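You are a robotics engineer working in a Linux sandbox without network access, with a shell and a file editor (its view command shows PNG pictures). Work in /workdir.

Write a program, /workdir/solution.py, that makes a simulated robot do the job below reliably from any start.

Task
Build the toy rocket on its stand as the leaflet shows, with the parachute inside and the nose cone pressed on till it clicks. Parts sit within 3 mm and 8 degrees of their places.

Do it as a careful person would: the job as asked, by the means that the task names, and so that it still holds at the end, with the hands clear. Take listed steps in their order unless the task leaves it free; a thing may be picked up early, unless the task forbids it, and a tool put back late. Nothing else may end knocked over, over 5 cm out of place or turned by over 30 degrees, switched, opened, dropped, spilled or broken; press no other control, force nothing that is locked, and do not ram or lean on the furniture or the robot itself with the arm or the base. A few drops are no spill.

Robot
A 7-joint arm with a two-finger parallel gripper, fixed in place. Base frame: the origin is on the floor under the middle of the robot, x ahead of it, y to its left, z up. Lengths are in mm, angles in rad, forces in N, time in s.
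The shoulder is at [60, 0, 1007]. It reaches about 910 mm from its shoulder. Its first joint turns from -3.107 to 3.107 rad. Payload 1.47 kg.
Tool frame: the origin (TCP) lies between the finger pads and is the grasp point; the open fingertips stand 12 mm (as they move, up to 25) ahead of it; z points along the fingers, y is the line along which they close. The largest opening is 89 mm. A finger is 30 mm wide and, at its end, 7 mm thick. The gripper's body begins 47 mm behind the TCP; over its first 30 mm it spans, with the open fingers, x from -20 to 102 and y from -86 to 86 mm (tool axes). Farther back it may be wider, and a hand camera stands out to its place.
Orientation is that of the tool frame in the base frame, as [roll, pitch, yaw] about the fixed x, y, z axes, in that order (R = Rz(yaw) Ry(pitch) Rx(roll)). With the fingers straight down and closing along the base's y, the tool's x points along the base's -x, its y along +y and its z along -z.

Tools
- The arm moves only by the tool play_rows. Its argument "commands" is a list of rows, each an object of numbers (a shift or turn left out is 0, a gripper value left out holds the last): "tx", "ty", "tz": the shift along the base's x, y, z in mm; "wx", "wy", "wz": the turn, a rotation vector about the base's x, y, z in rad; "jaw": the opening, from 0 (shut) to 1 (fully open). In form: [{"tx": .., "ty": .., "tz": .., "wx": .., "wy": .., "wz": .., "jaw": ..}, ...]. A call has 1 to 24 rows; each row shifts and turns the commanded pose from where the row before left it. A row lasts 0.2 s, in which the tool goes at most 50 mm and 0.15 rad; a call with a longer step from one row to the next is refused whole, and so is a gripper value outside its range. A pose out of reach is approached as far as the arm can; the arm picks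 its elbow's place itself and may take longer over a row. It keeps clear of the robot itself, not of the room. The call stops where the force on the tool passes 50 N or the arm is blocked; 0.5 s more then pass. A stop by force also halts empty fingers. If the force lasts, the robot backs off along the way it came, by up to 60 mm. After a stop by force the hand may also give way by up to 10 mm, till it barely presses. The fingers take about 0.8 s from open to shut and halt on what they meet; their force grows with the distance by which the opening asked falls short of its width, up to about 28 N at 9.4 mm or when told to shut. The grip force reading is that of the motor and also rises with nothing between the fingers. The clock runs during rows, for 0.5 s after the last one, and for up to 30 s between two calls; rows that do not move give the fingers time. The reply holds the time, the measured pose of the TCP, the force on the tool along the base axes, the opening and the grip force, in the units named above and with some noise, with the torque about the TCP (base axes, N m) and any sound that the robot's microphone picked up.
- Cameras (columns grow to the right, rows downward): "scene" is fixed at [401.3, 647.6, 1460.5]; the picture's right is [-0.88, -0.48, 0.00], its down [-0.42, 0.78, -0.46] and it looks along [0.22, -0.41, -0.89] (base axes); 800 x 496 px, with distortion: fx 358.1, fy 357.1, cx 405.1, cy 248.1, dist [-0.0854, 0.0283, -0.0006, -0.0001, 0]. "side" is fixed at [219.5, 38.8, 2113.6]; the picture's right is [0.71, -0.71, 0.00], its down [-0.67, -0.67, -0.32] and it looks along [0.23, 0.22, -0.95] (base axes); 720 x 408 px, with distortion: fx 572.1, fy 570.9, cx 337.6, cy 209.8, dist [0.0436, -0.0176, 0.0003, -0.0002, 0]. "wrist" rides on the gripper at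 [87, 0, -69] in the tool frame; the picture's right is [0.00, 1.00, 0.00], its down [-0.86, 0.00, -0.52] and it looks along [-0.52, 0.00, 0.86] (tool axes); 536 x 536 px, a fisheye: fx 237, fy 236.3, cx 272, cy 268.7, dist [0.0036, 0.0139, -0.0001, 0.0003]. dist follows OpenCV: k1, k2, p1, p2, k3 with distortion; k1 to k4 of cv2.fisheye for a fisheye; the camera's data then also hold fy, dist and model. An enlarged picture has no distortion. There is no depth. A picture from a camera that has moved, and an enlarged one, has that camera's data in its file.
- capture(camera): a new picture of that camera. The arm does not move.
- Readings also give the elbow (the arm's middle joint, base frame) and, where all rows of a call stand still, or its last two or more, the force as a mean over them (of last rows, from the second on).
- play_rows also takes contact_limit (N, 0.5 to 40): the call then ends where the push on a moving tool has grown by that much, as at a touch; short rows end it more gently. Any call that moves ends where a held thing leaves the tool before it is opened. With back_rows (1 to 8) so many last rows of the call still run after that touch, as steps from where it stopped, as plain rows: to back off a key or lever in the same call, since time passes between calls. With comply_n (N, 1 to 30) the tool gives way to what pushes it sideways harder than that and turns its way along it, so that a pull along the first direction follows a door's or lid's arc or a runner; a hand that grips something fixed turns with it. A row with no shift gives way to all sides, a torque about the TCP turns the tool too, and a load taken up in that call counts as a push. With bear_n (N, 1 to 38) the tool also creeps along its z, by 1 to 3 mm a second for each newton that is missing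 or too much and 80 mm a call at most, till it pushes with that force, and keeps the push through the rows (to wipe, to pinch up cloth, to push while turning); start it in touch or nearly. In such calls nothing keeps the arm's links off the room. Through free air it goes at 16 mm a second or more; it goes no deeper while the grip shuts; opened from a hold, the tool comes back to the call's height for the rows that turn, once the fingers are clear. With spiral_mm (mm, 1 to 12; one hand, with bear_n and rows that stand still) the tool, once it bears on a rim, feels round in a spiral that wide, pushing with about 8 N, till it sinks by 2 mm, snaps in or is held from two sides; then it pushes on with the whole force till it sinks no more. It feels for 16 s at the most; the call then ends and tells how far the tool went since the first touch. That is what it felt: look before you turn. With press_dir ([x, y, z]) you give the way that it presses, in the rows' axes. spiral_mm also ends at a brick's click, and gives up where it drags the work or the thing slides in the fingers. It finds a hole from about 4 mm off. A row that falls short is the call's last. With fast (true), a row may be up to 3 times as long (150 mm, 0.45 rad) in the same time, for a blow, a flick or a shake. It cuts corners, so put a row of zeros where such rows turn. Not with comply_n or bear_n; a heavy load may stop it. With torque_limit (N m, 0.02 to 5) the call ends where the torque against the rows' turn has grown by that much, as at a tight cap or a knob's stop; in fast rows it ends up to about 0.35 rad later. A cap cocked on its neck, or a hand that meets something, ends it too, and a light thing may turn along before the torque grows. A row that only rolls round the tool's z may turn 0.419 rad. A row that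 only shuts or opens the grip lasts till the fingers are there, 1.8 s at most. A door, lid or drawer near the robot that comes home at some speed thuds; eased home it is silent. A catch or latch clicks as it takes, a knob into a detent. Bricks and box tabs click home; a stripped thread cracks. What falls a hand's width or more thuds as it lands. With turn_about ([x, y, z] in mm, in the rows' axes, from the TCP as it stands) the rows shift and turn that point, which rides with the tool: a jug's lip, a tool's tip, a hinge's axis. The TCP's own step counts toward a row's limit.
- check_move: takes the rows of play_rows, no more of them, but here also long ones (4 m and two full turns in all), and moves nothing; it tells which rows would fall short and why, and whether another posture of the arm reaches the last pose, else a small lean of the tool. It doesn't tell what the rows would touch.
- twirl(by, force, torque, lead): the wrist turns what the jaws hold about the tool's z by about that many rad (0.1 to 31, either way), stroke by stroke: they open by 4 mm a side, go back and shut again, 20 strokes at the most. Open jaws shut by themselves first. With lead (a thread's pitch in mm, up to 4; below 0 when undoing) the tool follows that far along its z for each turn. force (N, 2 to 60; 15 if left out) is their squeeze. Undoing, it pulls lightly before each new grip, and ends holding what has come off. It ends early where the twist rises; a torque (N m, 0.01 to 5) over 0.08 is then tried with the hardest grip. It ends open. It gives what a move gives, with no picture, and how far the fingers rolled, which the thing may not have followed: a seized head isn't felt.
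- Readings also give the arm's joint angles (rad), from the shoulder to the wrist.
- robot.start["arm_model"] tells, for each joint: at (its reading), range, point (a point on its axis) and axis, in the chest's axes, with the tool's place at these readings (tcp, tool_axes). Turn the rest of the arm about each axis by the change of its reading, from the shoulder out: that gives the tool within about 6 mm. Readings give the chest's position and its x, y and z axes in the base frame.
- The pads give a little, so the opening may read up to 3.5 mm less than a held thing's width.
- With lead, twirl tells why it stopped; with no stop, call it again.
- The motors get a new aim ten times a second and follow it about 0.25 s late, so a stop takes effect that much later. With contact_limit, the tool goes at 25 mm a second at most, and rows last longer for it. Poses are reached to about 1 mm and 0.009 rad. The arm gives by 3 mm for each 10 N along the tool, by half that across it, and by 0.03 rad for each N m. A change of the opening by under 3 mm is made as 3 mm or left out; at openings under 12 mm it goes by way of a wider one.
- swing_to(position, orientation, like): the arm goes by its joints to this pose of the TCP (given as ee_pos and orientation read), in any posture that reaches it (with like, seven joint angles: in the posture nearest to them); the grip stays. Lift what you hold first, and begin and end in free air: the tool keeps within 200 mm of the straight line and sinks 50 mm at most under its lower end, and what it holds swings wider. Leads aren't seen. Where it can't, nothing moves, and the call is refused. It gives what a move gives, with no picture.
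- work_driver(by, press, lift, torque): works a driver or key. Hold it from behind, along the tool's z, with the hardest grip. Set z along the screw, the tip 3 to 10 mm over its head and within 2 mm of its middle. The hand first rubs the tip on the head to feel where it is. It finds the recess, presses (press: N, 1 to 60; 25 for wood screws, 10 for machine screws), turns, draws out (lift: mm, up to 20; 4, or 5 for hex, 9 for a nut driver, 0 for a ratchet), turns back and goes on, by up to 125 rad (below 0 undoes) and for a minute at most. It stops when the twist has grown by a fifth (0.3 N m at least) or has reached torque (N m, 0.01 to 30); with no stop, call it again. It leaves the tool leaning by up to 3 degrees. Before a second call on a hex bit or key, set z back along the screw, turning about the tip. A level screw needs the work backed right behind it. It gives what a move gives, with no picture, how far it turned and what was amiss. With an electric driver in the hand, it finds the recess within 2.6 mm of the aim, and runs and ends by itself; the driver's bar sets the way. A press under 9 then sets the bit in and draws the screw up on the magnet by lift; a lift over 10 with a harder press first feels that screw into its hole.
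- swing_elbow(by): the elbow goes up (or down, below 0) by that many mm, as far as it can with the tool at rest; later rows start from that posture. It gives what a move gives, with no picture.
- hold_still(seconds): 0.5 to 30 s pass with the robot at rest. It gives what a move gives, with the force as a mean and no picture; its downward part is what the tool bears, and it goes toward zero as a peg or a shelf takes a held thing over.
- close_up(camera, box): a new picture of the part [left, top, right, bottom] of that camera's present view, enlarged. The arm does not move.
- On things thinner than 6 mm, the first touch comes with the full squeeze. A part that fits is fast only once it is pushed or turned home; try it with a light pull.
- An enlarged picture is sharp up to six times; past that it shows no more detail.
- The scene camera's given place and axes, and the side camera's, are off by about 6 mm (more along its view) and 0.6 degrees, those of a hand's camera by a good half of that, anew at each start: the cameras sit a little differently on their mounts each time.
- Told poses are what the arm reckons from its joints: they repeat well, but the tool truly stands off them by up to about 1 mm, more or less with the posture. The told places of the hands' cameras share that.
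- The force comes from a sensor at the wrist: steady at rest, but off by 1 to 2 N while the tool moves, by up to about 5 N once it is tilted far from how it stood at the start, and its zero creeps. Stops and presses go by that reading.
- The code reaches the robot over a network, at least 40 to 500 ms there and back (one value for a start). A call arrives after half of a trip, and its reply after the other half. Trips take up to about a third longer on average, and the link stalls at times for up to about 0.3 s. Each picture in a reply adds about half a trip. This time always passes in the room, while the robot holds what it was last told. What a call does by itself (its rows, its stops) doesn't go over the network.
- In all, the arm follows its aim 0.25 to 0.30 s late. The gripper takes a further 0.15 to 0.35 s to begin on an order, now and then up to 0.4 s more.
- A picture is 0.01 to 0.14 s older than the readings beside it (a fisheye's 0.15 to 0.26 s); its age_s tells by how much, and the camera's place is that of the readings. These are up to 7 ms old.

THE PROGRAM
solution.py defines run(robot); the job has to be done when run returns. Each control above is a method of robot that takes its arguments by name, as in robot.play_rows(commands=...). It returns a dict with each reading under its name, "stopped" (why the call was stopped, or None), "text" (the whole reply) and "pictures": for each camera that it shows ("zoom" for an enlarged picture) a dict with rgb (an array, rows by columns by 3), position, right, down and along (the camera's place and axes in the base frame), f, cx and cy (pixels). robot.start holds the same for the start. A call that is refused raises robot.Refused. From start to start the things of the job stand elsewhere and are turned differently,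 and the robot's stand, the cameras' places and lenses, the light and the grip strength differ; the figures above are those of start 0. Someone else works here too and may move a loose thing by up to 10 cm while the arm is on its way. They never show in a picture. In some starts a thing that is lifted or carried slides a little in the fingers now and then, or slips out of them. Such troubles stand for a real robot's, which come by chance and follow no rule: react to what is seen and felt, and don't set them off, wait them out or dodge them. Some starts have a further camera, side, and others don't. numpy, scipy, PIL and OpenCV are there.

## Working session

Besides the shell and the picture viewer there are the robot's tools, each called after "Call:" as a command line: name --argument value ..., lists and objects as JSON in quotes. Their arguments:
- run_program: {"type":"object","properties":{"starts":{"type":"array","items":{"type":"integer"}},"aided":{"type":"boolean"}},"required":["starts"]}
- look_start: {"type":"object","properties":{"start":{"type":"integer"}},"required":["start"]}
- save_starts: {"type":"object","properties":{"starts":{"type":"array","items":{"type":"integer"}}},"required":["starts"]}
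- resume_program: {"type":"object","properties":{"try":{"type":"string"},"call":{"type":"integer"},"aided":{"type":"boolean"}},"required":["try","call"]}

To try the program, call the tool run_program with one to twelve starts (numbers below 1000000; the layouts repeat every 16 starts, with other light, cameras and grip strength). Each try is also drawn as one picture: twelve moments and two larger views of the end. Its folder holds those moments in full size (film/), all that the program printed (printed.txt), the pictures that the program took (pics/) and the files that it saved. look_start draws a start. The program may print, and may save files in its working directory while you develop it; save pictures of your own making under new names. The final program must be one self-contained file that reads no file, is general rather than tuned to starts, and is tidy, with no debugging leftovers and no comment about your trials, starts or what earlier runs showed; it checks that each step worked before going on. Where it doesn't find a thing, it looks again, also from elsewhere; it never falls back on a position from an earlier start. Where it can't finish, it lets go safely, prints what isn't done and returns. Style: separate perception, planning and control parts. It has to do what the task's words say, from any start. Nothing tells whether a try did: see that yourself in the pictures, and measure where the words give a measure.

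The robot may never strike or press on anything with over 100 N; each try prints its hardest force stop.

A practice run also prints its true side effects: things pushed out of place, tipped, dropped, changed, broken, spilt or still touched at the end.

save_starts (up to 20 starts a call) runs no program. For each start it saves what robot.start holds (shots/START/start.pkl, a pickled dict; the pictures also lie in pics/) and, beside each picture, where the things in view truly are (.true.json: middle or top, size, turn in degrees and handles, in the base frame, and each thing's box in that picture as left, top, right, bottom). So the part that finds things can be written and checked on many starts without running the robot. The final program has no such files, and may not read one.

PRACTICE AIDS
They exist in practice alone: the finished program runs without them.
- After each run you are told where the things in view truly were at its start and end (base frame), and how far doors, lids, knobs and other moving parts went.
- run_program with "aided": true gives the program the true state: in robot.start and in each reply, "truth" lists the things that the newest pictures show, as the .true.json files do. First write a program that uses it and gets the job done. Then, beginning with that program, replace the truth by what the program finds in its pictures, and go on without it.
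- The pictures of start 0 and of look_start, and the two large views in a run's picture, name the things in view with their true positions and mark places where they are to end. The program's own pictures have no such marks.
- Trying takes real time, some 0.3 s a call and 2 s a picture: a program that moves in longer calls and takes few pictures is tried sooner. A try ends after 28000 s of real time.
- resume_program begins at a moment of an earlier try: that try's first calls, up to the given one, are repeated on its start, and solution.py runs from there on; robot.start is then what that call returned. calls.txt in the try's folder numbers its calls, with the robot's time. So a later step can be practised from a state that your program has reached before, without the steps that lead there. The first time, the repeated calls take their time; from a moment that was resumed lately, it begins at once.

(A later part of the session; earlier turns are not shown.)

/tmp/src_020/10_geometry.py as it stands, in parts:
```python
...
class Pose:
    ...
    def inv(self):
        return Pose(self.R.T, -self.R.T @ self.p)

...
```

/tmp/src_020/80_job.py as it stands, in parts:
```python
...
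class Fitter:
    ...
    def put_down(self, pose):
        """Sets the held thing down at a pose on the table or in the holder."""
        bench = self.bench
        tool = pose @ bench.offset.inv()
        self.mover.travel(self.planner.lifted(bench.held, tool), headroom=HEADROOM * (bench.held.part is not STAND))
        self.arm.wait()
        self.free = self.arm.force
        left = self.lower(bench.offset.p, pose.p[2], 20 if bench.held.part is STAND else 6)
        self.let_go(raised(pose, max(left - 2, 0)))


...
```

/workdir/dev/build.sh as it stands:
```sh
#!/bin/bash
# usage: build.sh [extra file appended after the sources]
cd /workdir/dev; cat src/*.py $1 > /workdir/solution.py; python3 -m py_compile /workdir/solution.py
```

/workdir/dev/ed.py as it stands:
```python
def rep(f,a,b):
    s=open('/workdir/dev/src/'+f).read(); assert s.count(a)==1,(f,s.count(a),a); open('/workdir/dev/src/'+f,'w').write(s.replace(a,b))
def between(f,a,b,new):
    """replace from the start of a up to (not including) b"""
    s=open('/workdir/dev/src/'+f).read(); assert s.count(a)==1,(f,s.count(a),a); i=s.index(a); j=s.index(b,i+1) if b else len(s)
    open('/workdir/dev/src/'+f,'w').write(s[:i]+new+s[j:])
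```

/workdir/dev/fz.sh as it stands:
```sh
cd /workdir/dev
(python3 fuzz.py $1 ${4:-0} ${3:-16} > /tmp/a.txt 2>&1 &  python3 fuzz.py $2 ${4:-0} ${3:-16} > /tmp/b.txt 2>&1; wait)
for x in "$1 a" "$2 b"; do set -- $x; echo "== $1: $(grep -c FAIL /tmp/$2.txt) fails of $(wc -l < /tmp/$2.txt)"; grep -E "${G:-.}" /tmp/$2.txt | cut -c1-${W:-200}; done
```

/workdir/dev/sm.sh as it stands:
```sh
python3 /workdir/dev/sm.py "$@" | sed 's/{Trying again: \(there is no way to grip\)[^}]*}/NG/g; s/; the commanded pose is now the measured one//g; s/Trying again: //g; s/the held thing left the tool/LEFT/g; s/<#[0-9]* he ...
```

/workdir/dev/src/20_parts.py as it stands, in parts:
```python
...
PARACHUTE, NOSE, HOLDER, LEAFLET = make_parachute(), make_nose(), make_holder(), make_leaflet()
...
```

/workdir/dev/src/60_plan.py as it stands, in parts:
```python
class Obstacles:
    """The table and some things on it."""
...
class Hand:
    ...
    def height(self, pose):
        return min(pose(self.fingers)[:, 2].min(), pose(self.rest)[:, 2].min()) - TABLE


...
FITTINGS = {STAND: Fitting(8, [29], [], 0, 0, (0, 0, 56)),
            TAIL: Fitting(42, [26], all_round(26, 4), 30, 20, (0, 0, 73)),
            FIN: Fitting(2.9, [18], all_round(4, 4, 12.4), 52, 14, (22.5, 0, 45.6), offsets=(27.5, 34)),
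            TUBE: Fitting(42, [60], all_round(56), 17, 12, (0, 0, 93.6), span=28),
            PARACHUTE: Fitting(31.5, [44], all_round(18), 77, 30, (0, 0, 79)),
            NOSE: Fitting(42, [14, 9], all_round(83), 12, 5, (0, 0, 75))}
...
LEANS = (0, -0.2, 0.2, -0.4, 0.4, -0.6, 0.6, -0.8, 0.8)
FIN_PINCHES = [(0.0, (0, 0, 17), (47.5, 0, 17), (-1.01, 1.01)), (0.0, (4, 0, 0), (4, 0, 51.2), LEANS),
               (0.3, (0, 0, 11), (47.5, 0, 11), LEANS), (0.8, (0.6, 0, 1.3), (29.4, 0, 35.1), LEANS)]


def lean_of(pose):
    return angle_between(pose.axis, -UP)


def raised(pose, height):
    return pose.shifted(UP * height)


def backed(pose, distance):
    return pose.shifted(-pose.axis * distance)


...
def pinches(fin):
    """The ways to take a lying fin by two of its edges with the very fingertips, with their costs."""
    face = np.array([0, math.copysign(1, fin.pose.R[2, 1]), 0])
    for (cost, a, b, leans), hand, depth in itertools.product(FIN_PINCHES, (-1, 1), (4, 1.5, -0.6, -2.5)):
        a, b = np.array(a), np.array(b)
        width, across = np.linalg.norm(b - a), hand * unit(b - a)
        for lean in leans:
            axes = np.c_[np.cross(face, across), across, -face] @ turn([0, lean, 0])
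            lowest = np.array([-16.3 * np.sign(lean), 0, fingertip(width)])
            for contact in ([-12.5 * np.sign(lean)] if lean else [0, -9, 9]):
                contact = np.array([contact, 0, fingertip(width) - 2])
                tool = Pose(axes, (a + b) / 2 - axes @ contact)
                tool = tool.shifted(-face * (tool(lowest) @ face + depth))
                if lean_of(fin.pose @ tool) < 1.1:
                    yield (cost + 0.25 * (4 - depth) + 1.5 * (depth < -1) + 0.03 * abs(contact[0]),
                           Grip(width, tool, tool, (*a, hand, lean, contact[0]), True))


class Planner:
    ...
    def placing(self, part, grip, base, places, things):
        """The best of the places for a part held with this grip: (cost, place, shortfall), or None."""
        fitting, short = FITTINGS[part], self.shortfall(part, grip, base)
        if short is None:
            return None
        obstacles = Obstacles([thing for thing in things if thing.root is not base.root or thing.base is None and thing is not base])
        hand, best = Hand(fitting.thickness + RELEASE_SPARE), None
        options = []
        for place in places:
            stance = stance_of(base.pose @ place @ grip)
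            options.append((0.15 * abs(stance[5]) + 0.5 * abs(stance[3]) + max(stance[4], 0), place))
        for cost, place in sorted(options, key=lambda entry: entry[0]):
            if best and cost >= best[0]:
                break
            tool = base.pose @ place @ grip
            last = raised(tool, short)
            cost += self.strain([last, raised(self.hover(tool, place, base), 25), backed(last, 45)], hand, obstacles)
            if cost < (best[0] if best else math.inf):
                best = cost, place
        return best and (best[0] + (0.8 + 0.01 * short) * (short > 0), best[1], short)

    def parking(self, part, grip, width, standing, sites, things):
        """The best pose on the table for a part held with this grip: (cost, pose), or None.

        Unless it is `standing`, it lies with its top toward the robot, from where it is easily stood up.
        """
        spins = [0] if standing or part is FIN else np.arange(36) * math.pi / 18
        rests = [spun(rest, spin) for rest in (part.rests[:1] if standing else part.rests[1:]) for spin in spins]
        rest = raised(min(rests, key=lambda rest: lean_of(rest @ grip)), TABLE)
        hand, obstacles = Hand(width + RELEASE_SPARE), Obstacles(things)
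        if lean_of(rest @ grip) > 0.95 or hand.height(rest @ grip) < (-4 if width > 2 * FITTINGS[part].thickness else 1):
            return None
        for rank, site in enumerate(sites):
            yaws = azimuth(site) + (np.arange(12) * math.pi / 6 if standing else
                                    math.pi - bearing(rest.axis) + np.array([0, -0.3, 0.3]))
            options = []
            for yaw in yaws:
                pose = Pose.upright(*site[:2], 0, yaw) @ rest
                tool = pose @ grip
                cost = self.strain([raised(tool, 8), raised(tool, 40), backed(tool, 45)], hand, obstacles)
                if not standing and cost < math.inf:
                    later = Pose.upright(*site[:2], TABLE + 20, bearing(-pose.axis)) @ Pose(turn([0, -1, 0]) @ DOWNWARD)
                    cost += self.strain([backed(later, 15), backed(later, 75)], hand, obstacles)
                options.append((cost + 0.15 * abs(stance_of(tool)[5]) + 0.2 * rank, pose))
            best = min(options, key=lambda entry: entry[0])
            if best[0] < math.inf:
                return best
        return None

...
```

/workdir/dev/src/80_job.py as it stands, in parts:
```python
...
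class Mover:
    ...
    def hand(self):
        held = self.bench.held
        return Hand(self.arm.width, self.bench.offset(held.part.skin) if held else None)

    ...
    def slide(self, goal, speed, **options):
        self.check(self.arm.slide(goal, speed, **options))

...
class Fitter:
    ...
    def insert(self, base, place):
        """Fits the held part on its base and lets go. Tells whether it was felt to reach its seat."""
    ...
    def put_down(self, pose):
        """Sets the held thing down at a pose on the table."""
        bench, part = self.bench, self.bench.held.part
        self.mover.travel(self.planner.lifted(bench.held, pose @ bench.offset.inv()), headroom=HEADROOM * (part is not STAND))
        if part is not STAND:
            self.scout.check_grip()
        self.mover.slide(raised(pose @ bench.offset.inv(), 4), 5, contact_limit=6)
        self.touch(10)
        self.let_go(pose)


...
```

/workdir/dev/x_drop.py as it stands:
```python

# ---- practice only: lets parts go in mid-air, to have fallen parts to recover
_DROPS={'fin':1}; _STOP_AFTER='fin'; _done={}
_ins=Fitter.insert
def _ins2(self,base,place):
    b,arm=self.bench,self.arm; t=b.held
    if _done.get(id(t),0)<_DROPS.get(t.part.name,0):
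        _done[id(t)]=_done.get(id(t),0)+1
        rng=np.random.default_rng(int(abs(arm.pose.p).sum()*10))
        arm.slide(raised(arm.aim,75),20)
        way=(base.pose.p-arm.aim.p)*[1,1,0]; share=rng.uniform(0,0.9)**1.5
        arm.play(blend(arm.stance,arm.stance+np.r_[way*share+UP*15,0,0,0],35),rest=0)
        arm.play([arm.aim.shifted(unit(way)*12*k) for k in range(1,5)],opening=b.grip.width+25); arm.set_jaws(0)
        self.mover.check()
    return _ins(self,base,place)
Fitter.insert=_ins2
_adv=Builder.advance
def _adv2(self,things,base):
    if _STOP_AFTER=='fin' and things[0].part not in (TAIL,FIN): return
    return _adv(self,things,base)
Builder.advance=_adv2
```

```bash
cd /workdir/dev && cat > /tmp/e8.py <<'EOF'
import sys; sys.path.insert(0,'/workdir/dev')
from ed import *
rep('60_plan.py',"""        if short is None:
            return None
        obstacles = Obstacles([thing for thing in things if thing.root""","""        if short is None or part is not NOSE and lean_of(grip) > 0.65:
            return None
        obstacles = Obstacles([thing for thing in things if thing.root""")
rep('60_plan.py',"""        if lean_of(rest @ grip) > 0.95 or hand.height(rest @ grip) < (-4 if width > 2 * FITTINGS[part].thickness else 1):
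            return None
""","""        sink = max(0, -hand.height(rest @ grip))       # the fingertips may meet the table a little before the part
        if lean_of(rest @ grip) > 0.95 or sink > (3 if standing else 10):
            return None
""")
rep('60_plan.py',"[raised(tool, 8), raised(tool, 40), backed(tool, 45)]","[raised(tool, sink + 4), raised(tool, 40), backed(tool, 45)]")
rep('80_job.py',"""        self.mover.slide(raised(pose @ bench.offset.inv(), 4), 5, contact_limit=6)
""","""        tool = pose @ bench.offset.inv()
        self.mover.slide(raised(tool, 5 + max(0, -self.mover.hand().height(tool))), 5, contact_limit=6)
""")
rep('60_plan.py',"""FIN_PINCHES = [(0.0, (0, 0, 17), (47.5, 0, 17), (-1.01, 1.01)), (0.0, (4, 0, 0), (4, 0, 51.2), LEANS),
               (0.3, (0, 0, 11), (47.5, 0, 11), LEANS), (0.8, (0.6, 0, 1.3), (29.4, 0, 35.1), LEANS)]
""","""FIN_PINCHES = [(0.0, (0, 0, 17), (47.5, 0, 17), (-1.01, 1.01)),
               (0.0, (3, 0, 0), (3, 0, 51.2), LEANS), (0.4, (7, 0, 0), (7, 0, 51.2), LEANS),
               (0.6, (0, 0, 6), (47.5, 0, 6), LEANS), (0.5, (0, 0, 15), (47.5, 0, 15), LEANS),
               (1.2, (0.6, 0, 1.3), (29.4, 0, 35.1), LEANS)]
""")
rep('60_plan.py',"else [0, -9, 9]):","else [0, -6, 6, -11.5, 11.5]):")
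EOF
python3 /tmp/e8.py; bash build.sh x_none.py; export G='FAIL|Trace|Trying|File|Error'; bash fz.sh fin:stand fin:holder 32;  bash fz.sh fin:cheek fin:table 24 100
```

```text
== fin:stand: 1 fails of 32
17 r531 y3 FAIL there is no way to grip the fin | 3s
== fin:holder: 2 fails of 32
7 r638 y60 FAIL there is no way to grip the fin | 1s
29 r691 y1 FAIL there is no way to grip the fin | 1s
Still running in the background as job /tmp/bash_jobs.1000/7c163d815b15 (pid 5461).
```

```bash
cd /workdir/dev && export G='.' W=150; bash fz.sh tail:table tube:table 10; bash fz.sh parachute:table nose:table 10;  bash fz.sh tube:flip nose:stand 6
```

```text
== tail:table: 1 fails of 12
== tube:table: 1 fails of 10
0 r642 y92 body 12/78 PUTL550 body 36/54 PUTU482 body 0/0 | 7s
1 r603 y-42 body 6/84 PUTL533 body 36/54 PUTU486 body 0/0 | 6s
2 r377 y37 body 12/78 PUTL520 body 48/42 PUTU475 body 0/0 | 9s
3 r821 y-68 FAIL there is no way to grip the body tube | 0s
4 r566 y-32 body 18/72 PUTL509 body 36/54 PUTU462 body 0/0 | 5s
5 r472 y-27 body 36/54 PUTU468 body 0/0 | 2s
6 r427 y135 body 36/54 PUTU463 body 0/0 | 2s
7 r559 y70 body 36/54 PUTU611 body 0/0 | 2s
8 r524 y-62 body 0/90 PUTL513 body 48/42 PUTU467 body 0/0 | 4s
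9 r490 y88 body 36/54 PUTU481 body 0/0 | 3s
== parachute:table: 1 fails of 10
0 r653 y85 para 12/78 PUTL534 para 36/54 PUTU503 para 0/0 | 8s
1 r443 y-58 para 36/54 PUTU468 para 0/0 | 5s
2 r331 y40 para 36/54 PUTU475 para 0/0 | 5s
3 r591 y-49 para 24/66 PUTL612 para 36/54 PUTU581 para 0/0 | 9s
4 r314 y-9 para 36/54 PUTU472 para 0/0 | 5s
5 r476 y-26 para 36/54 PUTU468 para 0/0 | 5s
6 r400 y-116 para 36/54 PUTU462 para 0/0 | 5s
7 r492 y123 FAIL there is no way to grip the parachute | 0s
8 r521 y-62 para 0/90 PUTL498 para 36/54 PUTU467 para 0/0 | 9s
9 r612 y92 para 36/54 PUTU612 para 0/0 | 5s
== nose:table: 1 fails of 10
0 r456 y89 nose 21/78 | 7s
1 r607 y-164 nose 27/72 | 7s
2 r366 y-166 nose 15/84 | 7s
3 r496 y-79 FAIL there is no way to grip the nose cone | 1s
4 r477 y53 nose 39/60 | 11s
5 r393 y119 nose 21/78 | 9s
6 r598 y-94 nose 15/84 | 9s
7 r621 y-10 nose 15/84 | 1s
8 r422 y-118 nose 27/72 | 8s
9 r593 y-148 nose 15/84 | 8s
== tube:flip: 1 fails of 6
0 r643 y-178 body 48/132 PUTL550 body 36/54 PUTU481 body 0/0 | 4s
1 r452 y31 body 48/132 PUTL517 body 48/42 PUTU471 body 0/0 | 4s
2 r377 y127 body 48/132 PUTL522 body 36/54 PUTU474 body 0/0 | 4s
3 r821 y22 FAIL there is no way to grip the body tube | 1s
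4 r565 y58 body 48/132 PUTL507 body 48/42 PUTU462 body 0/0 | 4s
5 r472 y63 body 48/132 PUTL513 body 48/42 PUTU468 body 0/0 | 5s
== nose:stand: 6 fails of 6
0 r634 y-60 FAIL there is no way to grip the nose cone | 1s
1 r542 y-78 FAIL there is no way to grip the nose cone | 1s
2 r524 y-126 FAIL there is no way to grip the nose cone | 1s
3 r625 y-107 FAIL there is no way to grip the nose cone | 1s
4 r441 y-74 FAIL there is no way to grip the nose cone | 1s
5 r483 y-161 FAIL there is no way to grip the nose cone | 1sgrep: /tmp/a.txt: binary file matches
```

```bash
cd /workdir/dev && tail -8 /tmp/bash_jobs.1000/7c163d815b15/stdout | cut -c1-150; sed -i "s/^_DROPS=.*/_DROPS={'fin':1,'tail section':1,'body tube':1,'parachute':1,'nose cone':1}; _STOP_AFTER=''; _done={}/" x_drop.py; cat x_dbg.py x_drop.py > /tmp/x.py; bash build.sh /tmp/x.py
```

```text
== fin:stand: 1 fails of 32
17 r531 y3 FAIL there is no way to grip the fin | 3s
== fin:holder: 2 fails of 32
7 r638 y60 FAIL there is no way to grip the fin | 1s
29 r691 y1 FAIL there is no way to grip the fin | 1s
== fin:cheek: 0 fails of 4
== fin:table: 0 fails of 2
```

Call:
run_program --starts '[3,4,5,7,10,12]'

```text
start 3: the program ran to its end; ended at 1603 s after 1042 calls; force stops 0; side effects: rocket nose on the floor; picture: runs/022_start3/film.png
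truly, at the start (base frame, mm): rocket stand middle [473.0, 423.0, 768.0], turned 48.0 degrees; tail section middle [246.0, 431.0, 776.0], turned -156.0 degrees; rocket fin middle [505.0, 101.0, 778.0], turned -50.0 degrees; rocket fin middle [555.0, 142.0, 778.0], turned -50.0 degrees; rocket fin middle [559.0, 37.0, 778.0], turned -50.0 degrees; rocket fin middle [608.0, 77.0, 778.0], turned -50.0 degrees; body tube middle [338.0, 542.0, 787.0], turned 72.0 degrees; rolled parachute middle [590.0, 253.0, 771.0], turned -138.0 degrees; nose cone middle [379.0, 341.0, 759.0], turned -12.0 degrees
truly, at the end (base frame, mm): rocket stand middle [473.0, 423.0, 768.0], turned 48.0 degrees; tail section middle [473.0, 423.0, 802.0], turned -42.0 degrees; rocket fin middle [501.0, 400.0, 796.0], turned -37.0 degrees; rocket fin middle [498.0, 450.0, 795.0], turned 48.0 degrees; rocket fin middle [449.0, 397.0, 796.0], turned -131.0 degrees; rocket fin middle [448.0, 449.0, 796.0], turned 133.0 degrees; body tube middle [332.0, 516.0, 760.0], turned -46.0 degrees; rolled parachute middle [334.0, 517.0, 758.0], turned 134.0 degrees; nose cone middle [532.0, 328.0, 20.0], turned -81.0 degrees; fin holder middle [555.0, 90.0, 752.0], turned -50.0 degrees
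Trying again: the tail section slipped out of the fingers
Trying again: the fin slipped out of the fingers
Trying again: the fin slipped out of the fingers
Trying again: the fin slipped out of the fingers
Trying again: the fin slipped out of the fingers
Trying again: the fin has slid in the fingers
Trying again: the body tube slipped out of the fingers
Trying again: a part was not found
Trying again: a move was stopped: out of reach
Trying again: the parachute slipped out of the fingers
Trying again: the nose cone has slid in the fingers
Trying again: the nose cone has slid in the fingers
Trying again: the nose cone has slid in the fingers
Trying again: the nose cone was not found
Trying again: the nose cone was not found
Trying again: the nose cone was not found
Trying again: the nose cone was not found
Trying again: the nose cone was not found
Trying again: the nose cone was not found
Trying again: the nose cone was not found
Trying again: the nose cone was not found
Trying again: the nose cone was not found
Trying again: the nose cone was not found
Trying again: the nose cone was not found
Not done: the nose cone was not found

start 4: the program ran to its end; ended at 1539 s after 945 calls; force stops 0; side effects: none; picture: runs/022_start4/film.png
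truly, at the start (base frame, mm): rocket stand middle [393.0, -195.0, 768.0], turned -71.0 degrees; tail section middle [361.0, -52.0, 776.0], turned -68.0 degrees; rocket fin middle [443.0, -475.0, 778.0], turned -56.0 degrees; rocket fin middle [496.0, -439.0, 778.0], turned -56.0 degrees; rocket fin middle [489.0, -544.0, 778.0], turned -56.0 degrees; rocket fin middle [543.0, -509.0, 778.0], turned -56.0 degrees; body tube middle [568.0, -165.0, 787.0], turned 9.0 degrees; rolled parachute middle [525.0, 22.0, 771.0], turned -4.0 degrees; nose cone middle [610.0, -40.0, 760.0], turned 84.0 degrees; leaflet middle [814.0, -119.0, 873.0], turned -90.0 degrees
truly, at the end (base frame, mm): rocket stand middle [393.0, -195.0, 768.0], turned -71.0 degrees; tail section middle [393.0, -195.0, 802.0], turned -161.0 degrees; rocket fin middle [359.0, -206.0, 796.0], turned -162.0 degrees; rocket fin middle [382.0, -161.0, 795.0], turned 108.0 degrees; rocket fin middle [404.0, -230.0, 795.0], turned -72.0 degrees; rocket fin middle [428.0, -185.0, 796.0], turned 16.0 degrees; body tube middle [393.0, -195.0, 869.0], turned -42.0 degrees; rolled parachute middle [395.0, -196.0, 871.0], turned -31.0 degrees; nose cone middle [393.0, -195.0, 942.0], turned 51.0 degrees; fin holder middle [492.0, -491.0, 752.0], turned -56.0 degrees; leaflet middle [814.0, -119.0, 873.0], turned -90.0 degrees
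Trying again: the tail section slipped out of the fingers
Trying again: the tail section slipped out of the fingers
Trying again: the fin slipped out of the fingers
Trying again: the fin slipped out of the fingers
Trying again: the fin slipped out of the fingers
Trying again: the fin slipped out of the fingers
Trying again: the fin has slid in the fingers
Trying again: the fin slipped out of the fingers
Trying again: the fin slipped out of the fingers
Trying again: the fin slipped out of the fingers
Trying again: the fin slipped out of the fingers
Trying again: the body tube slipped out of the fingers
Trying again: the parachute slipped out of the fingers
Trying again: the nose cone slipped out of the fingers
Trying again: the body tube is not where it was

start 5: the program ran to its end; ended at 1048 s after 540 calls; force stops 0; side effects: none; picture: runs/022_start5/film.png
truly, at the start (base frame, mm): rocket stand middle [474.0, 331.0, 768.0], turned -142.0 degrees; tail section middle [383.0, 604.0, 776.0], turned 114.0 degrees; rocket fin middle [516.0, 25.0, 778.0], turned -25.0 degrees; rocket fin middle [542.0, 83.0, 778.0], turned -25.0 degrees; rocket fin middle [592.0, -10.0, 778.0], turned -25.0 degrees; rocket fin middle [619.0, 49.0, 778.0], turned -25.0 degrees; body tube middle [407.0, 464.0, 787.0], turned 100.0 degrees; rolled parachute middle [662.0, 252.0, 771.0], turned 134.0 degrees; nose cone middle [365.0, 262.0, 759.0], turned 131.0 degrees; fin holder middle [566.0, 37.0, 752.0], turned -25.0 degrees
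truly, at the end (base frame, mm): rocket stand middle [474.0, 331.0, 768.0], turned -142.0 degrees; tail section middle [474.0, 331.0, 802.0], turned 39.0 degrees; rocket fin middle [561.0, 221.0, 751.0], turned 178.0 degrees; rocket fin middle [452.0, 360.0, 796.0], turned 128.0 degrees; rocket fin middle [497.0, 303.0, 796.0], turned -51.0 degrees; rocket fin middle [446.0, 308.0, 795.0], turned -141.0 degrees; body tube middle [407.0, 464.0, 787.0], turned 100.0 degrees; rolled parachute middle [662.0, 252.0, 771.0], turned 134.0 degrees; nose cone middle [365.0, 262.0, 759.0], turned 131.0 degrees; fin holder middle [566.0, 37.0, 752.0], turned -25.0 degrees; leaflet middle [655.0, 480.0, 873.0], turned -47.0 degrees
Trying again: the tail section slipped out of the fingers
Trying again: the fin slipped out of the fingers
Trying again: the fin slipped out of the fingers
Trying again: the fin slipped out of the fingers
Trying again: the fin slipped out of the fingers
Trying again: there is no way to grip the fin
Trying again: there is no way to grip the fin
Trying again: there is no way to grip the fin
Trying again: there is no way to grip the fin
Trying again: there is no way to grip the fin
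Trying again: there is no way to grip the fin
Trying again: there is no way to grip the fin
Trying again: there is no way to grip the fin
Trying again: there is no way to grip the fin
Trying again: there is no way to grip the fin
Trying again: there is no way to grip the fin
Trying again: there is no way to grip the fin
Trying again: there is no way to grip the fin
Trying again: there is no way to grip the fin
Not done: there is no way to grip the fin

start 7: the program ran to its end; ended at 394 s after 236 calls; force stops 0; side effects: rocket fin2 is still touched; picture: runs/022_start7/film.png
truly, at the start (base frame, mm): rocket stand middle [587.0, 165.0, 768.0], turned -86.0 degrees; tail section middle [544.0, 9.0, 776.0], turned 71.0 degrees; rocket fin middle [647.0, -25.0, 778.0], turned -44.0 degrees; rocket fin middle [691.0, 21.0, 778.0], turned -44.0 degrees; rocket fin middle [708.0, -83.0, 778.0], turned -44.0 degrees; rocket fin middle [752.0, -37.0, 778.0], turned -44.0 degrees; body tube middle [469.0, 344.0, 787.0], turned 5.0 degrees; rolled parachute middle [378.0, 217.0, 771.0], turned -100.0 degrees; nose cone middle [648.0, 343.0, 759.0], turned 42.0 degrees; fin holder middle [699.0, -30.0, 752.0], turned -44.0 degrees
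truly, at the end (base frame, mm): rocket stand middle [587.0, 165.0, 768.0], turned -86.0 degrees; tail section middle [587.0, 165.0, 802.0], turned 6.0 degrees; rocket fin middle [621.0, 77.0, 743.0], turned -174.0 degrees; rocket fin middle [491.0, 145.0, 743.0], turned 76.0 degrees; rocket fin middle [328.0, 380.0, 800.0], turned 145.0 degrees; rocket fin middle [835.0, -33.0, 743.0], turned -150.0 degrees; body tube middle [469.0, 344.0, 787.0], turned 5.0 degrees; rolled parachute middle [378.0, 217.0, 771.0], turned -100.0 degrees; nose cone middle [648.0, 343.0, 759.0], turned 42.0 degrees
Trying again: the tail section slipped out of the fingers
Trying again: the fin slipped out of the fingers
Trying again: the fin slipped out of the fingers
Trying again: the fin slipped out of the fingers
Trying again: the fin slipped out of the fingers
Trying again: the fin has slid in the fingers
Trying again: there is no place for the fin
Trying again: there is no place for the fin
Trying again: there is no place for the fin
Trying again: there is no place for the fin
Trying again: there is no place for the fin
Trying again: there is no place for the fin
Trying again: there is no place for the fin
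Trying again: there is no place for the fin
Trying again: there is no place for the fin
Not done: there is no place for the fin
Not done: there is no place for the fin

start 10: the program ran to its end; ended at 137 s after 89 calls; force stops 0; side effects: rocket tail on the floor; picture: runs/022_start10/film.png
truly, at the start (base frame, mm): rocket stand middle [405.0, 414.0, 768.0], turned -115.0 degrees; tail section middle [261.0, 459.0, 776.0], turned -151.0 degrees; rocket fin middle [633.0, 332.0, 778.0], turned -62.0 degrees; rocket fin middle [690.0, 361.0, 778.0], turned -62.0 degrees; rocket fin middle [672.0, 257.0, 778.0], turned -62.0 degrees; rocket fin middle [728.0, 287.0, 778.0], turned -62.0 degrees; body tube middle [317.0, 573.0, 787.0], turned -154.0 degrees; rolled parachute middle [599.0, 215.0, 771.0], turned 100.0 degrees; nose cone middle [569.0, 415.0, 759.0], turned 161.0 degrees; fin holder middle [680.0, 310.0, 752.0], turned -62.0 degrees
truly, at the end (base frame, mm): rocket stand middle [405.0, 414.0, 768.0], turned -115.0 degrees; tail section middle [-312.0, 233.0, 36.0], turned 36.0 degrees; rocket fin middle [633.0, 332.0, 778.0], turned -62.0 degrees; rocket fin middle [690.0, 361.0, 778.0], turned -62.0 degrees; rocket fin middle [672.0, 257.0, 778.0], turned -62.0 degrees; rocket fin middle [728.0, 287.0, 778.0], turned -62.0 degrees; body tube middle [317.0, 573.0, 787.0], turned -154.0 degrees; rolled parachute middle [599.0, 215.0, 771.0], turned 100.0 degrees; nose cone middle [569.0, 415.0, 759.0], turned 161.0 degrees; fin holder middle [680.0, 310.0, 752.0], turned -62.0 degrees
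Trying again: the tail section slipped out of the fingers
Trying again: the place is out of the hand camera's view
Trying again: the place is out of the hand camera's view
Trying again: the place is out of the hand camera's view
Trying again: the place is out of the hand camera's view
Trying again: the place is out of the hand camera's view
Trying again: the place is out of the hand camera's view
Trying again: the place is out of the hand camera's view
Trying again: the place is out of the hand camera's view
Trying again: the place is out of the hand camera's view
Trying again: the place is out of the hand camera's view
Trying again: the place is out of the hand camera's view
Trying again: the place is out of the hand camera's view
Trying again: the place is out of the hand camera's view
Not done: the place is out of the hand camera's view

start 12: the program ran to its end; ended at 144 s after 96 calls; force stops 0; side effects: none; picture: runs/022_start12/film.png
truly, at the start (base frame, mm): rocket stand middle [536.0, -94.0, 768.0], turned 4.0 degrees; tail section middle [346.0, 241.0, 776.0], turned -15.0 degrees; rocket fin middle [427.0, -248.0, 778.0], turned -82.0 degrees; rocket fin middle [490.0, -240.0, 778.0], turned -82.0 degrees; rocket fin middle [438.0, -332.0, 778.0], turned -82.0 degrees; rocket fin middle [502.0, -323.0, 778.0], turned -82.0 degrees; body tube middle [415.0, 182.0, 787.0], turned -30.0 degrees; rolled parachute middle [321.0, 17.0, 771.0], turned -21.0 degrees; nose cone middle [414.0, -5.0, 759.0], turned -85.0 degrees; fin holder middle [464.0, -284.0, 752.0], turned -82.0 degrees
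truly, at the end (base frame, mm): rocket stand middle [536.0, -94.0, 768.0], turned 4.0 degrees; tail section middle [408.0, 111.0, 761.0], turned 100.0 degrees; rocket fin middle [427.0, -248.0, 778.0], turned -82.0 degrees; rocket fin middle [490.0, -240.0, 778.0], turned -82.0 degrees; rocket fin middle [438.0, -332.0, 778.0], turned -82.0 degrees; rocket fin middle [502.0, -323.0, 778.0], turned -82.0 degrees; body tube middle [415.0, 182.0, 787.0], turned -30.0 degrees; rolled parachute middle [321.0, 17.0, 771.0], turned -21.0 degrees; nose cone middle [408.0, -169.0, 760.0], turned -74.0 degrees
Trying again: the tail section slipped out of the fingers
Trying again: there is no way to grip the tail section
Trying again: there is no way to grip the tail section
Trying again: there is no way to grip the tail section
Trying again: there is no way to grip the tail section
Trying again: there is no way to grip the tail section
Trying again: there is no way to grip the tail section
Trying again: there is no way to grip the tail section
Trying again: there is no way to grip the tail section
Trying again: there is no way to grip the tail section
Trying again: there is no way to grip the tail section
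Trying again: there is no way to grip the tail section
Trying again: there is no way to grip the tail section
Trying again: there is no way to grip the tail section
Not done: there is no way to grip the tail section
```

```bash
cd /workdir; sed -i 's/^    t=. ..join(o)/    t=" ".join(x for k,x in enumerate(o) if not (k>3 and x in o[k-4:k] and x[0] in "{\\n" and o[k-1] in o[k-5:k-1]))/' dev/sm.py; W=3000 bash dev/sm.sh 022 3 4 | sed 's/<#[0-9]* heard: thud> //g; s/{locate [a-z ]*} //g; s/{put_down}/PUT/g; s/HELD o[0-9]* 0.[789][0-9] \[[-0-9., ]*\] \[-*0.0[0-9]*, -*0.0[0-9]*, -*0.0[0-9]*\]//g'
```

```text
022_start3 | tail: {the tail section SLIP} | tail: FALLEN o012 0.88 z761 [-0.86,0.52,0.0] G S 36/54 r369 PUT FIT o019 nose 0.46 FALLEN o020 0.91 z761 [0.83,-0.55,-0.12] L0.1 F7/4 h-0.0 | fin: FALLEN o033 0.00 z743 [-0.05,1.0,-0.0] FALLEN o035 0.92 z777 [0.01,-0.0,1.0] {the fin SLIP} | fin: FALLEN o041 0.70 z741 [-0.05,-1.0,0.02] {the fin SLIP} | fin: FALLEN o047 0.91 z744 [-0.07,1.0,0.0] {the fin SLIP} | fin: FALLEN o053 0.91 z744 [-0.06,1.0,0.0] {the fin SLIP} | fin: FALLEN o061 0.46 z743 [0.27,0.91,0.31] GE48 3/90 r603 PUT FALLEN o073 0.72 z748 [-0.33,0.94,-0.09] GE51 6/90 r591 FIT o075 fin 0.51 PUT HELD o076 0.88 [-3.0, -0.0, 3.4] [-0.0, -0.16, 0.01] {the fin has slid in the fingers} | fin: PUT GE48 23/113 r581 PUT GE48 58/32 r559 PUT n6 L0.6 F8/5 h-0.6 | fin: GE48 58/32 r499 PUT  n6 L0.4 F6/2 h-0.2 | fin: GE51 9/90 r494 PUT GE48 58/32 r484 PUT  n6 L0.1 F6/2 h-0.4 | fin: GE48 58/32 r461 PUT  n6 L-0.1 F5/2 h-0.8 | body: {the body tube SLIP} | body: FALLEN o135 0.49 z759 [1.0,-0.0,0.04] FIT o137 body 0.17 FALLEN o138 0.39 z749 [0.75,-0.3,-0.6] FIT o141 body 0.28 FALLEN o142 0.38 z750 [0.76,-0.35,-0.55] {a part was not found} | body: FALLEN o148 0.87 z762 [1.0,0.0,0.0]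 G S 36/54 r608 <#681 out of reach, approached as far as the arm can: row 5 (row 5: the arm is stretched; short by 3.0 mm and 0.087 > {a move was stopped: out of reach} <#682 out of reach, approached as far as the arm can: row 1 (row 1: the arm is stretched; short by 5.0 mm and 0.0 ra> | body: G S 35/54 r608 PUT L0.1 F5/1 h0.2 | para: {the parachute SLIP} | para: FALLEN o168 0.90 z771 [0.01,-0.01,1.0] L36.1/35 F0/0 h1.6 | nose: <#798 heard: thud, thud> HELD o178 0.58 [-2.4, -0.2, -3.2] [-0.0, 0.07, 0.02] {the nose cone has slid in the fingers} | nose: HELD o179 0.54 [-1.0, -0.1, 0.6] [-0.0, -0.0, -0.0] HELD o180 0.72 [-4.7, -0.6, -2.2] [-0.0, 0.39, -0.01] {the nose cone has slid in the fingers} PUT HELD o181 0.56 [5.6, 0.7, 14.9] [-0.01, 0.18, 0.02] {the nose cone has slid in the fingers} HELD o182 0.54 [-0.3, 0.0, 0.4] [-0.0, 0.01, -0.02] FIT o184 nose 0.35 FIT o186 nose 0.29 FALLEN o187 0.22 z741 [-0.12,-0.23,-0.97] FIT o189 nose 0.49 FALLEN o190 0.23 z740 [-0.06,-0.07,-1.0] FIT o194 nose 0.27 FALLEN o195 0.24 z741 [0.01,0.14,-0.99] {the nose cone was not found} | nose: FIT o199 nose 0.38 FIT o201 nose 0.28 FALLEN o202 0.25 z742 [-0.07,-0.25,-0.97] FIT o204 nose 0.37 FALLEN o205 0.17 z739 [0.1,0.01,-0.99] {th
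022_start4 | tail: {the tail section SLIP} | tail: FIT o011 tail 0.24 FALLEN o012 0.24 z761 [-0.91,-0.41,0.01] FALLEN o016 0.72 z762 [0.25,-0.97,-0.0] G S 36/54 r254 PUT <#81 heard: thud stopped in row 11: LEFT> {the tail section SLIP} | tail: FALLEN o025 0.93 z778 [-0.0,-0.0,1.0] L-0.1 F8/3 h0.0 | fin: FALLEN o035 0.94 z778 [0.0,-0.0,1.0] FALLEN o038 0.89 z779 [0.0,0.01,1.0] {the fin SLIP} | fin: <#165 heard: thud stopped in row 15: LEFT> {the fin SLIP} FALLEN o047 0.86 z765 [1.0,0.0,-0.01] FALLEN o050 0.89 z756 [-0.08,-1.0,0.0] FALLEN o053 0.79 z743 [-0.06,1.0,0.0] {the fin SLIP} | fin: FALLEN o061 0.83 z744 [-0.06,1.0,0.0] GE48 5/90 r670 PUT PUT <#266 stopped in row 5: LEFT> {the fin SLIP} | fin: FALLEN o073 0.69 z742 [-0.05,1.0,0.01] GE51 3/90 r476 PUT HELD o076 0.90 [-4.3, -0.0, 3.4] [0.0, 0.22, 0.0] {the fin has slid in the fingers} | fin: PUT <#301 stopped in row 7: LEFT> {the fin SLIP} | fin: FALLEN o080 0.85 z744 [-0.05,1.0,-0.0] GE48 58/32 r475 <#331 stopped in row 6: LEFT> {the fin SLIP} | fin: FALLEN o088 0.88 z744 [-0.05,-1.0,0.01] GE48 58/32 r477 PUT <#386 heard: thud stopped in row 11: LEFT> {the fin SLIP} | fin: FALLEN o098 0.87 z743 [-0.05,1.0,0.0] GE48 58/32 r464 PUT  <#446 heard: thud stopped in row 7: LEFT> {the fin SLIP} | fin: FALLEN o110 0.93 z766 [0.0,0.0,1.0] n6 L-0.7 F8/4 h0.5 | fin: GE48 58/32 r458 PUT  n6 L0.9 F9/3 h0.3 | fin: GE51 3/90 r363 PUT GE48 58/32 r462 PUT  n6 L-0.0 F6/1 h-0.2 | fin: GE51 3/90 r337 PUT GE48 58/32 r462 PUT  n6 L-0.1 F6/0 h-0.8 | body: {the body tube SLIP} | body: FALLEN o163 0.81 z762 [1.0,0.0,0.0] G S 36/54 r433 PUT L0.1 F6/1 h-0.3 | para: {the parachute SLIP} | para: FALLEN o179 0.89 z771 [0.01,0.0,1.0] L35.4/35 F0/0 h7.5 | nose: {the nose cone SLIP} | nose: FALLEN o191 0.92 z758 [0.99,-0.01,-0.12] FIT o196 body 0.42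 {the body tube is not where it was} | nose: {REFUSED swing_to was refused: it found no way there; nothing moved} L1.2/1 F0/0 h0.6 SNAP PL-0.7 F22/2 h-1.4
```

```bash
cd /workdir && W=1300 bash dev/sm.sh 022 5 7 10 12 | sed 's/<#[0-9]* heard: thud> //g; s/{locate [a-z ]*} //g; s/{put_down}/PUT/g'
```

```text
022_start5 | tail: {the tail section SLIP} | tail: FALLEN o012 0.85 z778 [-0.0,0.0,1.0] L-0.0 F8/4 h-0.1 | fin: {the fin SLIP} | fin: FALLEN o025 0.87 z746 [-0.23,0.94,-0.24] {the fin SLIP} | fin: FALLEN o031 0.84 z743 [-0.05,1.0,-0.0] {the fin SLIP} FALLEN o037 0.77 z745 [-0.06,-1.0,0.0] {the fin SLIP} | fin: FALLEN o043 0.97 z752 [-0.64,-0.0,-0.77] GE51 3/90 r654 PUT GE51 14/90 r628 PUT GE48 58/32 r474 PUT n6 L0.4 F8/3 h-0.3 | fin: GE48 58/32 r461 PUT HELD o071 0.80 [0.3, -0.0, 0.8] [-0.01, -0.04, 0.0] n7 L0.4 F6/1 h-0.1 | fin: GE51 3/90 r432 PUT GE48 58/32 r461 PUT HELD o090 0.88 [0.4, 0.1, 0.2] [0.01, -0.04, -0.01] n6 L0.2 F5/1 h-0.2 | fin: NG | fin: FIT o123 fin 0.69 NG {Not done: there is no way to grip the fin}
022_start7 | tail: {the tail section SLIP} | tail: FALLEN o012 0.76 z762 [-0.84,0.55,-0.01] G S 18/72 r515 PUT G S 44/48 r468 PUT L-0.2 F7/2 h-0.4 | fin: {the fin SLIP} | fin: FALLEN o033 0.87 z744 [-0.03,-1.0,-0.0] {the fin SLIP} | fin: FALLEN o040 0.84 z763 [1.0,0.0,-0.0] {the fin SLIP} | fin: FALLEN o046 0.91 z744 [-0.05,1.0,0.0] {the fin SLIP} | fin: FALLEN o052 0.71 z744 [-0.05,-1.0,-0.01] PUT HELD o057 0.74 [2.3, 0.0, -2.9] [-0.0, -0.07, 0.0] {the fin has slid in the fingers} | fin: {there is no place for the fin} | fin: {Not done: there is no place for the fin} {Not done: there is no place for the fin}
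022_start10 | tail: <#28 heard: thud, thud> {the tail section SLIP} | tail: FIT o011 tail 0.39 FALLEN o012 0.37 z762 [-0.59,-0.81,0.08] FIT o014 tail 0.47 FALLEN o015 0.35 z760 [0.01,-1.0,0.03] FIT o019 tail 0.26 FALLEN o020 0.30 z667 [-0.06,0.04,-1.0] {the place is out of the hand camera's view} | tail: {the place is out of the hand camera's view} {Not done: the place is out of the hand camera's view}
022_start12 | tail: {the tail section SLIP} | tail: FALLEN o012 0.80 z761 [-0.99,-0.15,-0.0] NG | tail: FALLEN o018 0.93 z761 [0.99,-0.0,-0.13] NG FIT o041 tail 0.49 FALLEN o044 0.93 z761 [0.99,0.14,-0.01] NG {Not done: there is no way to grip the tail section}
```

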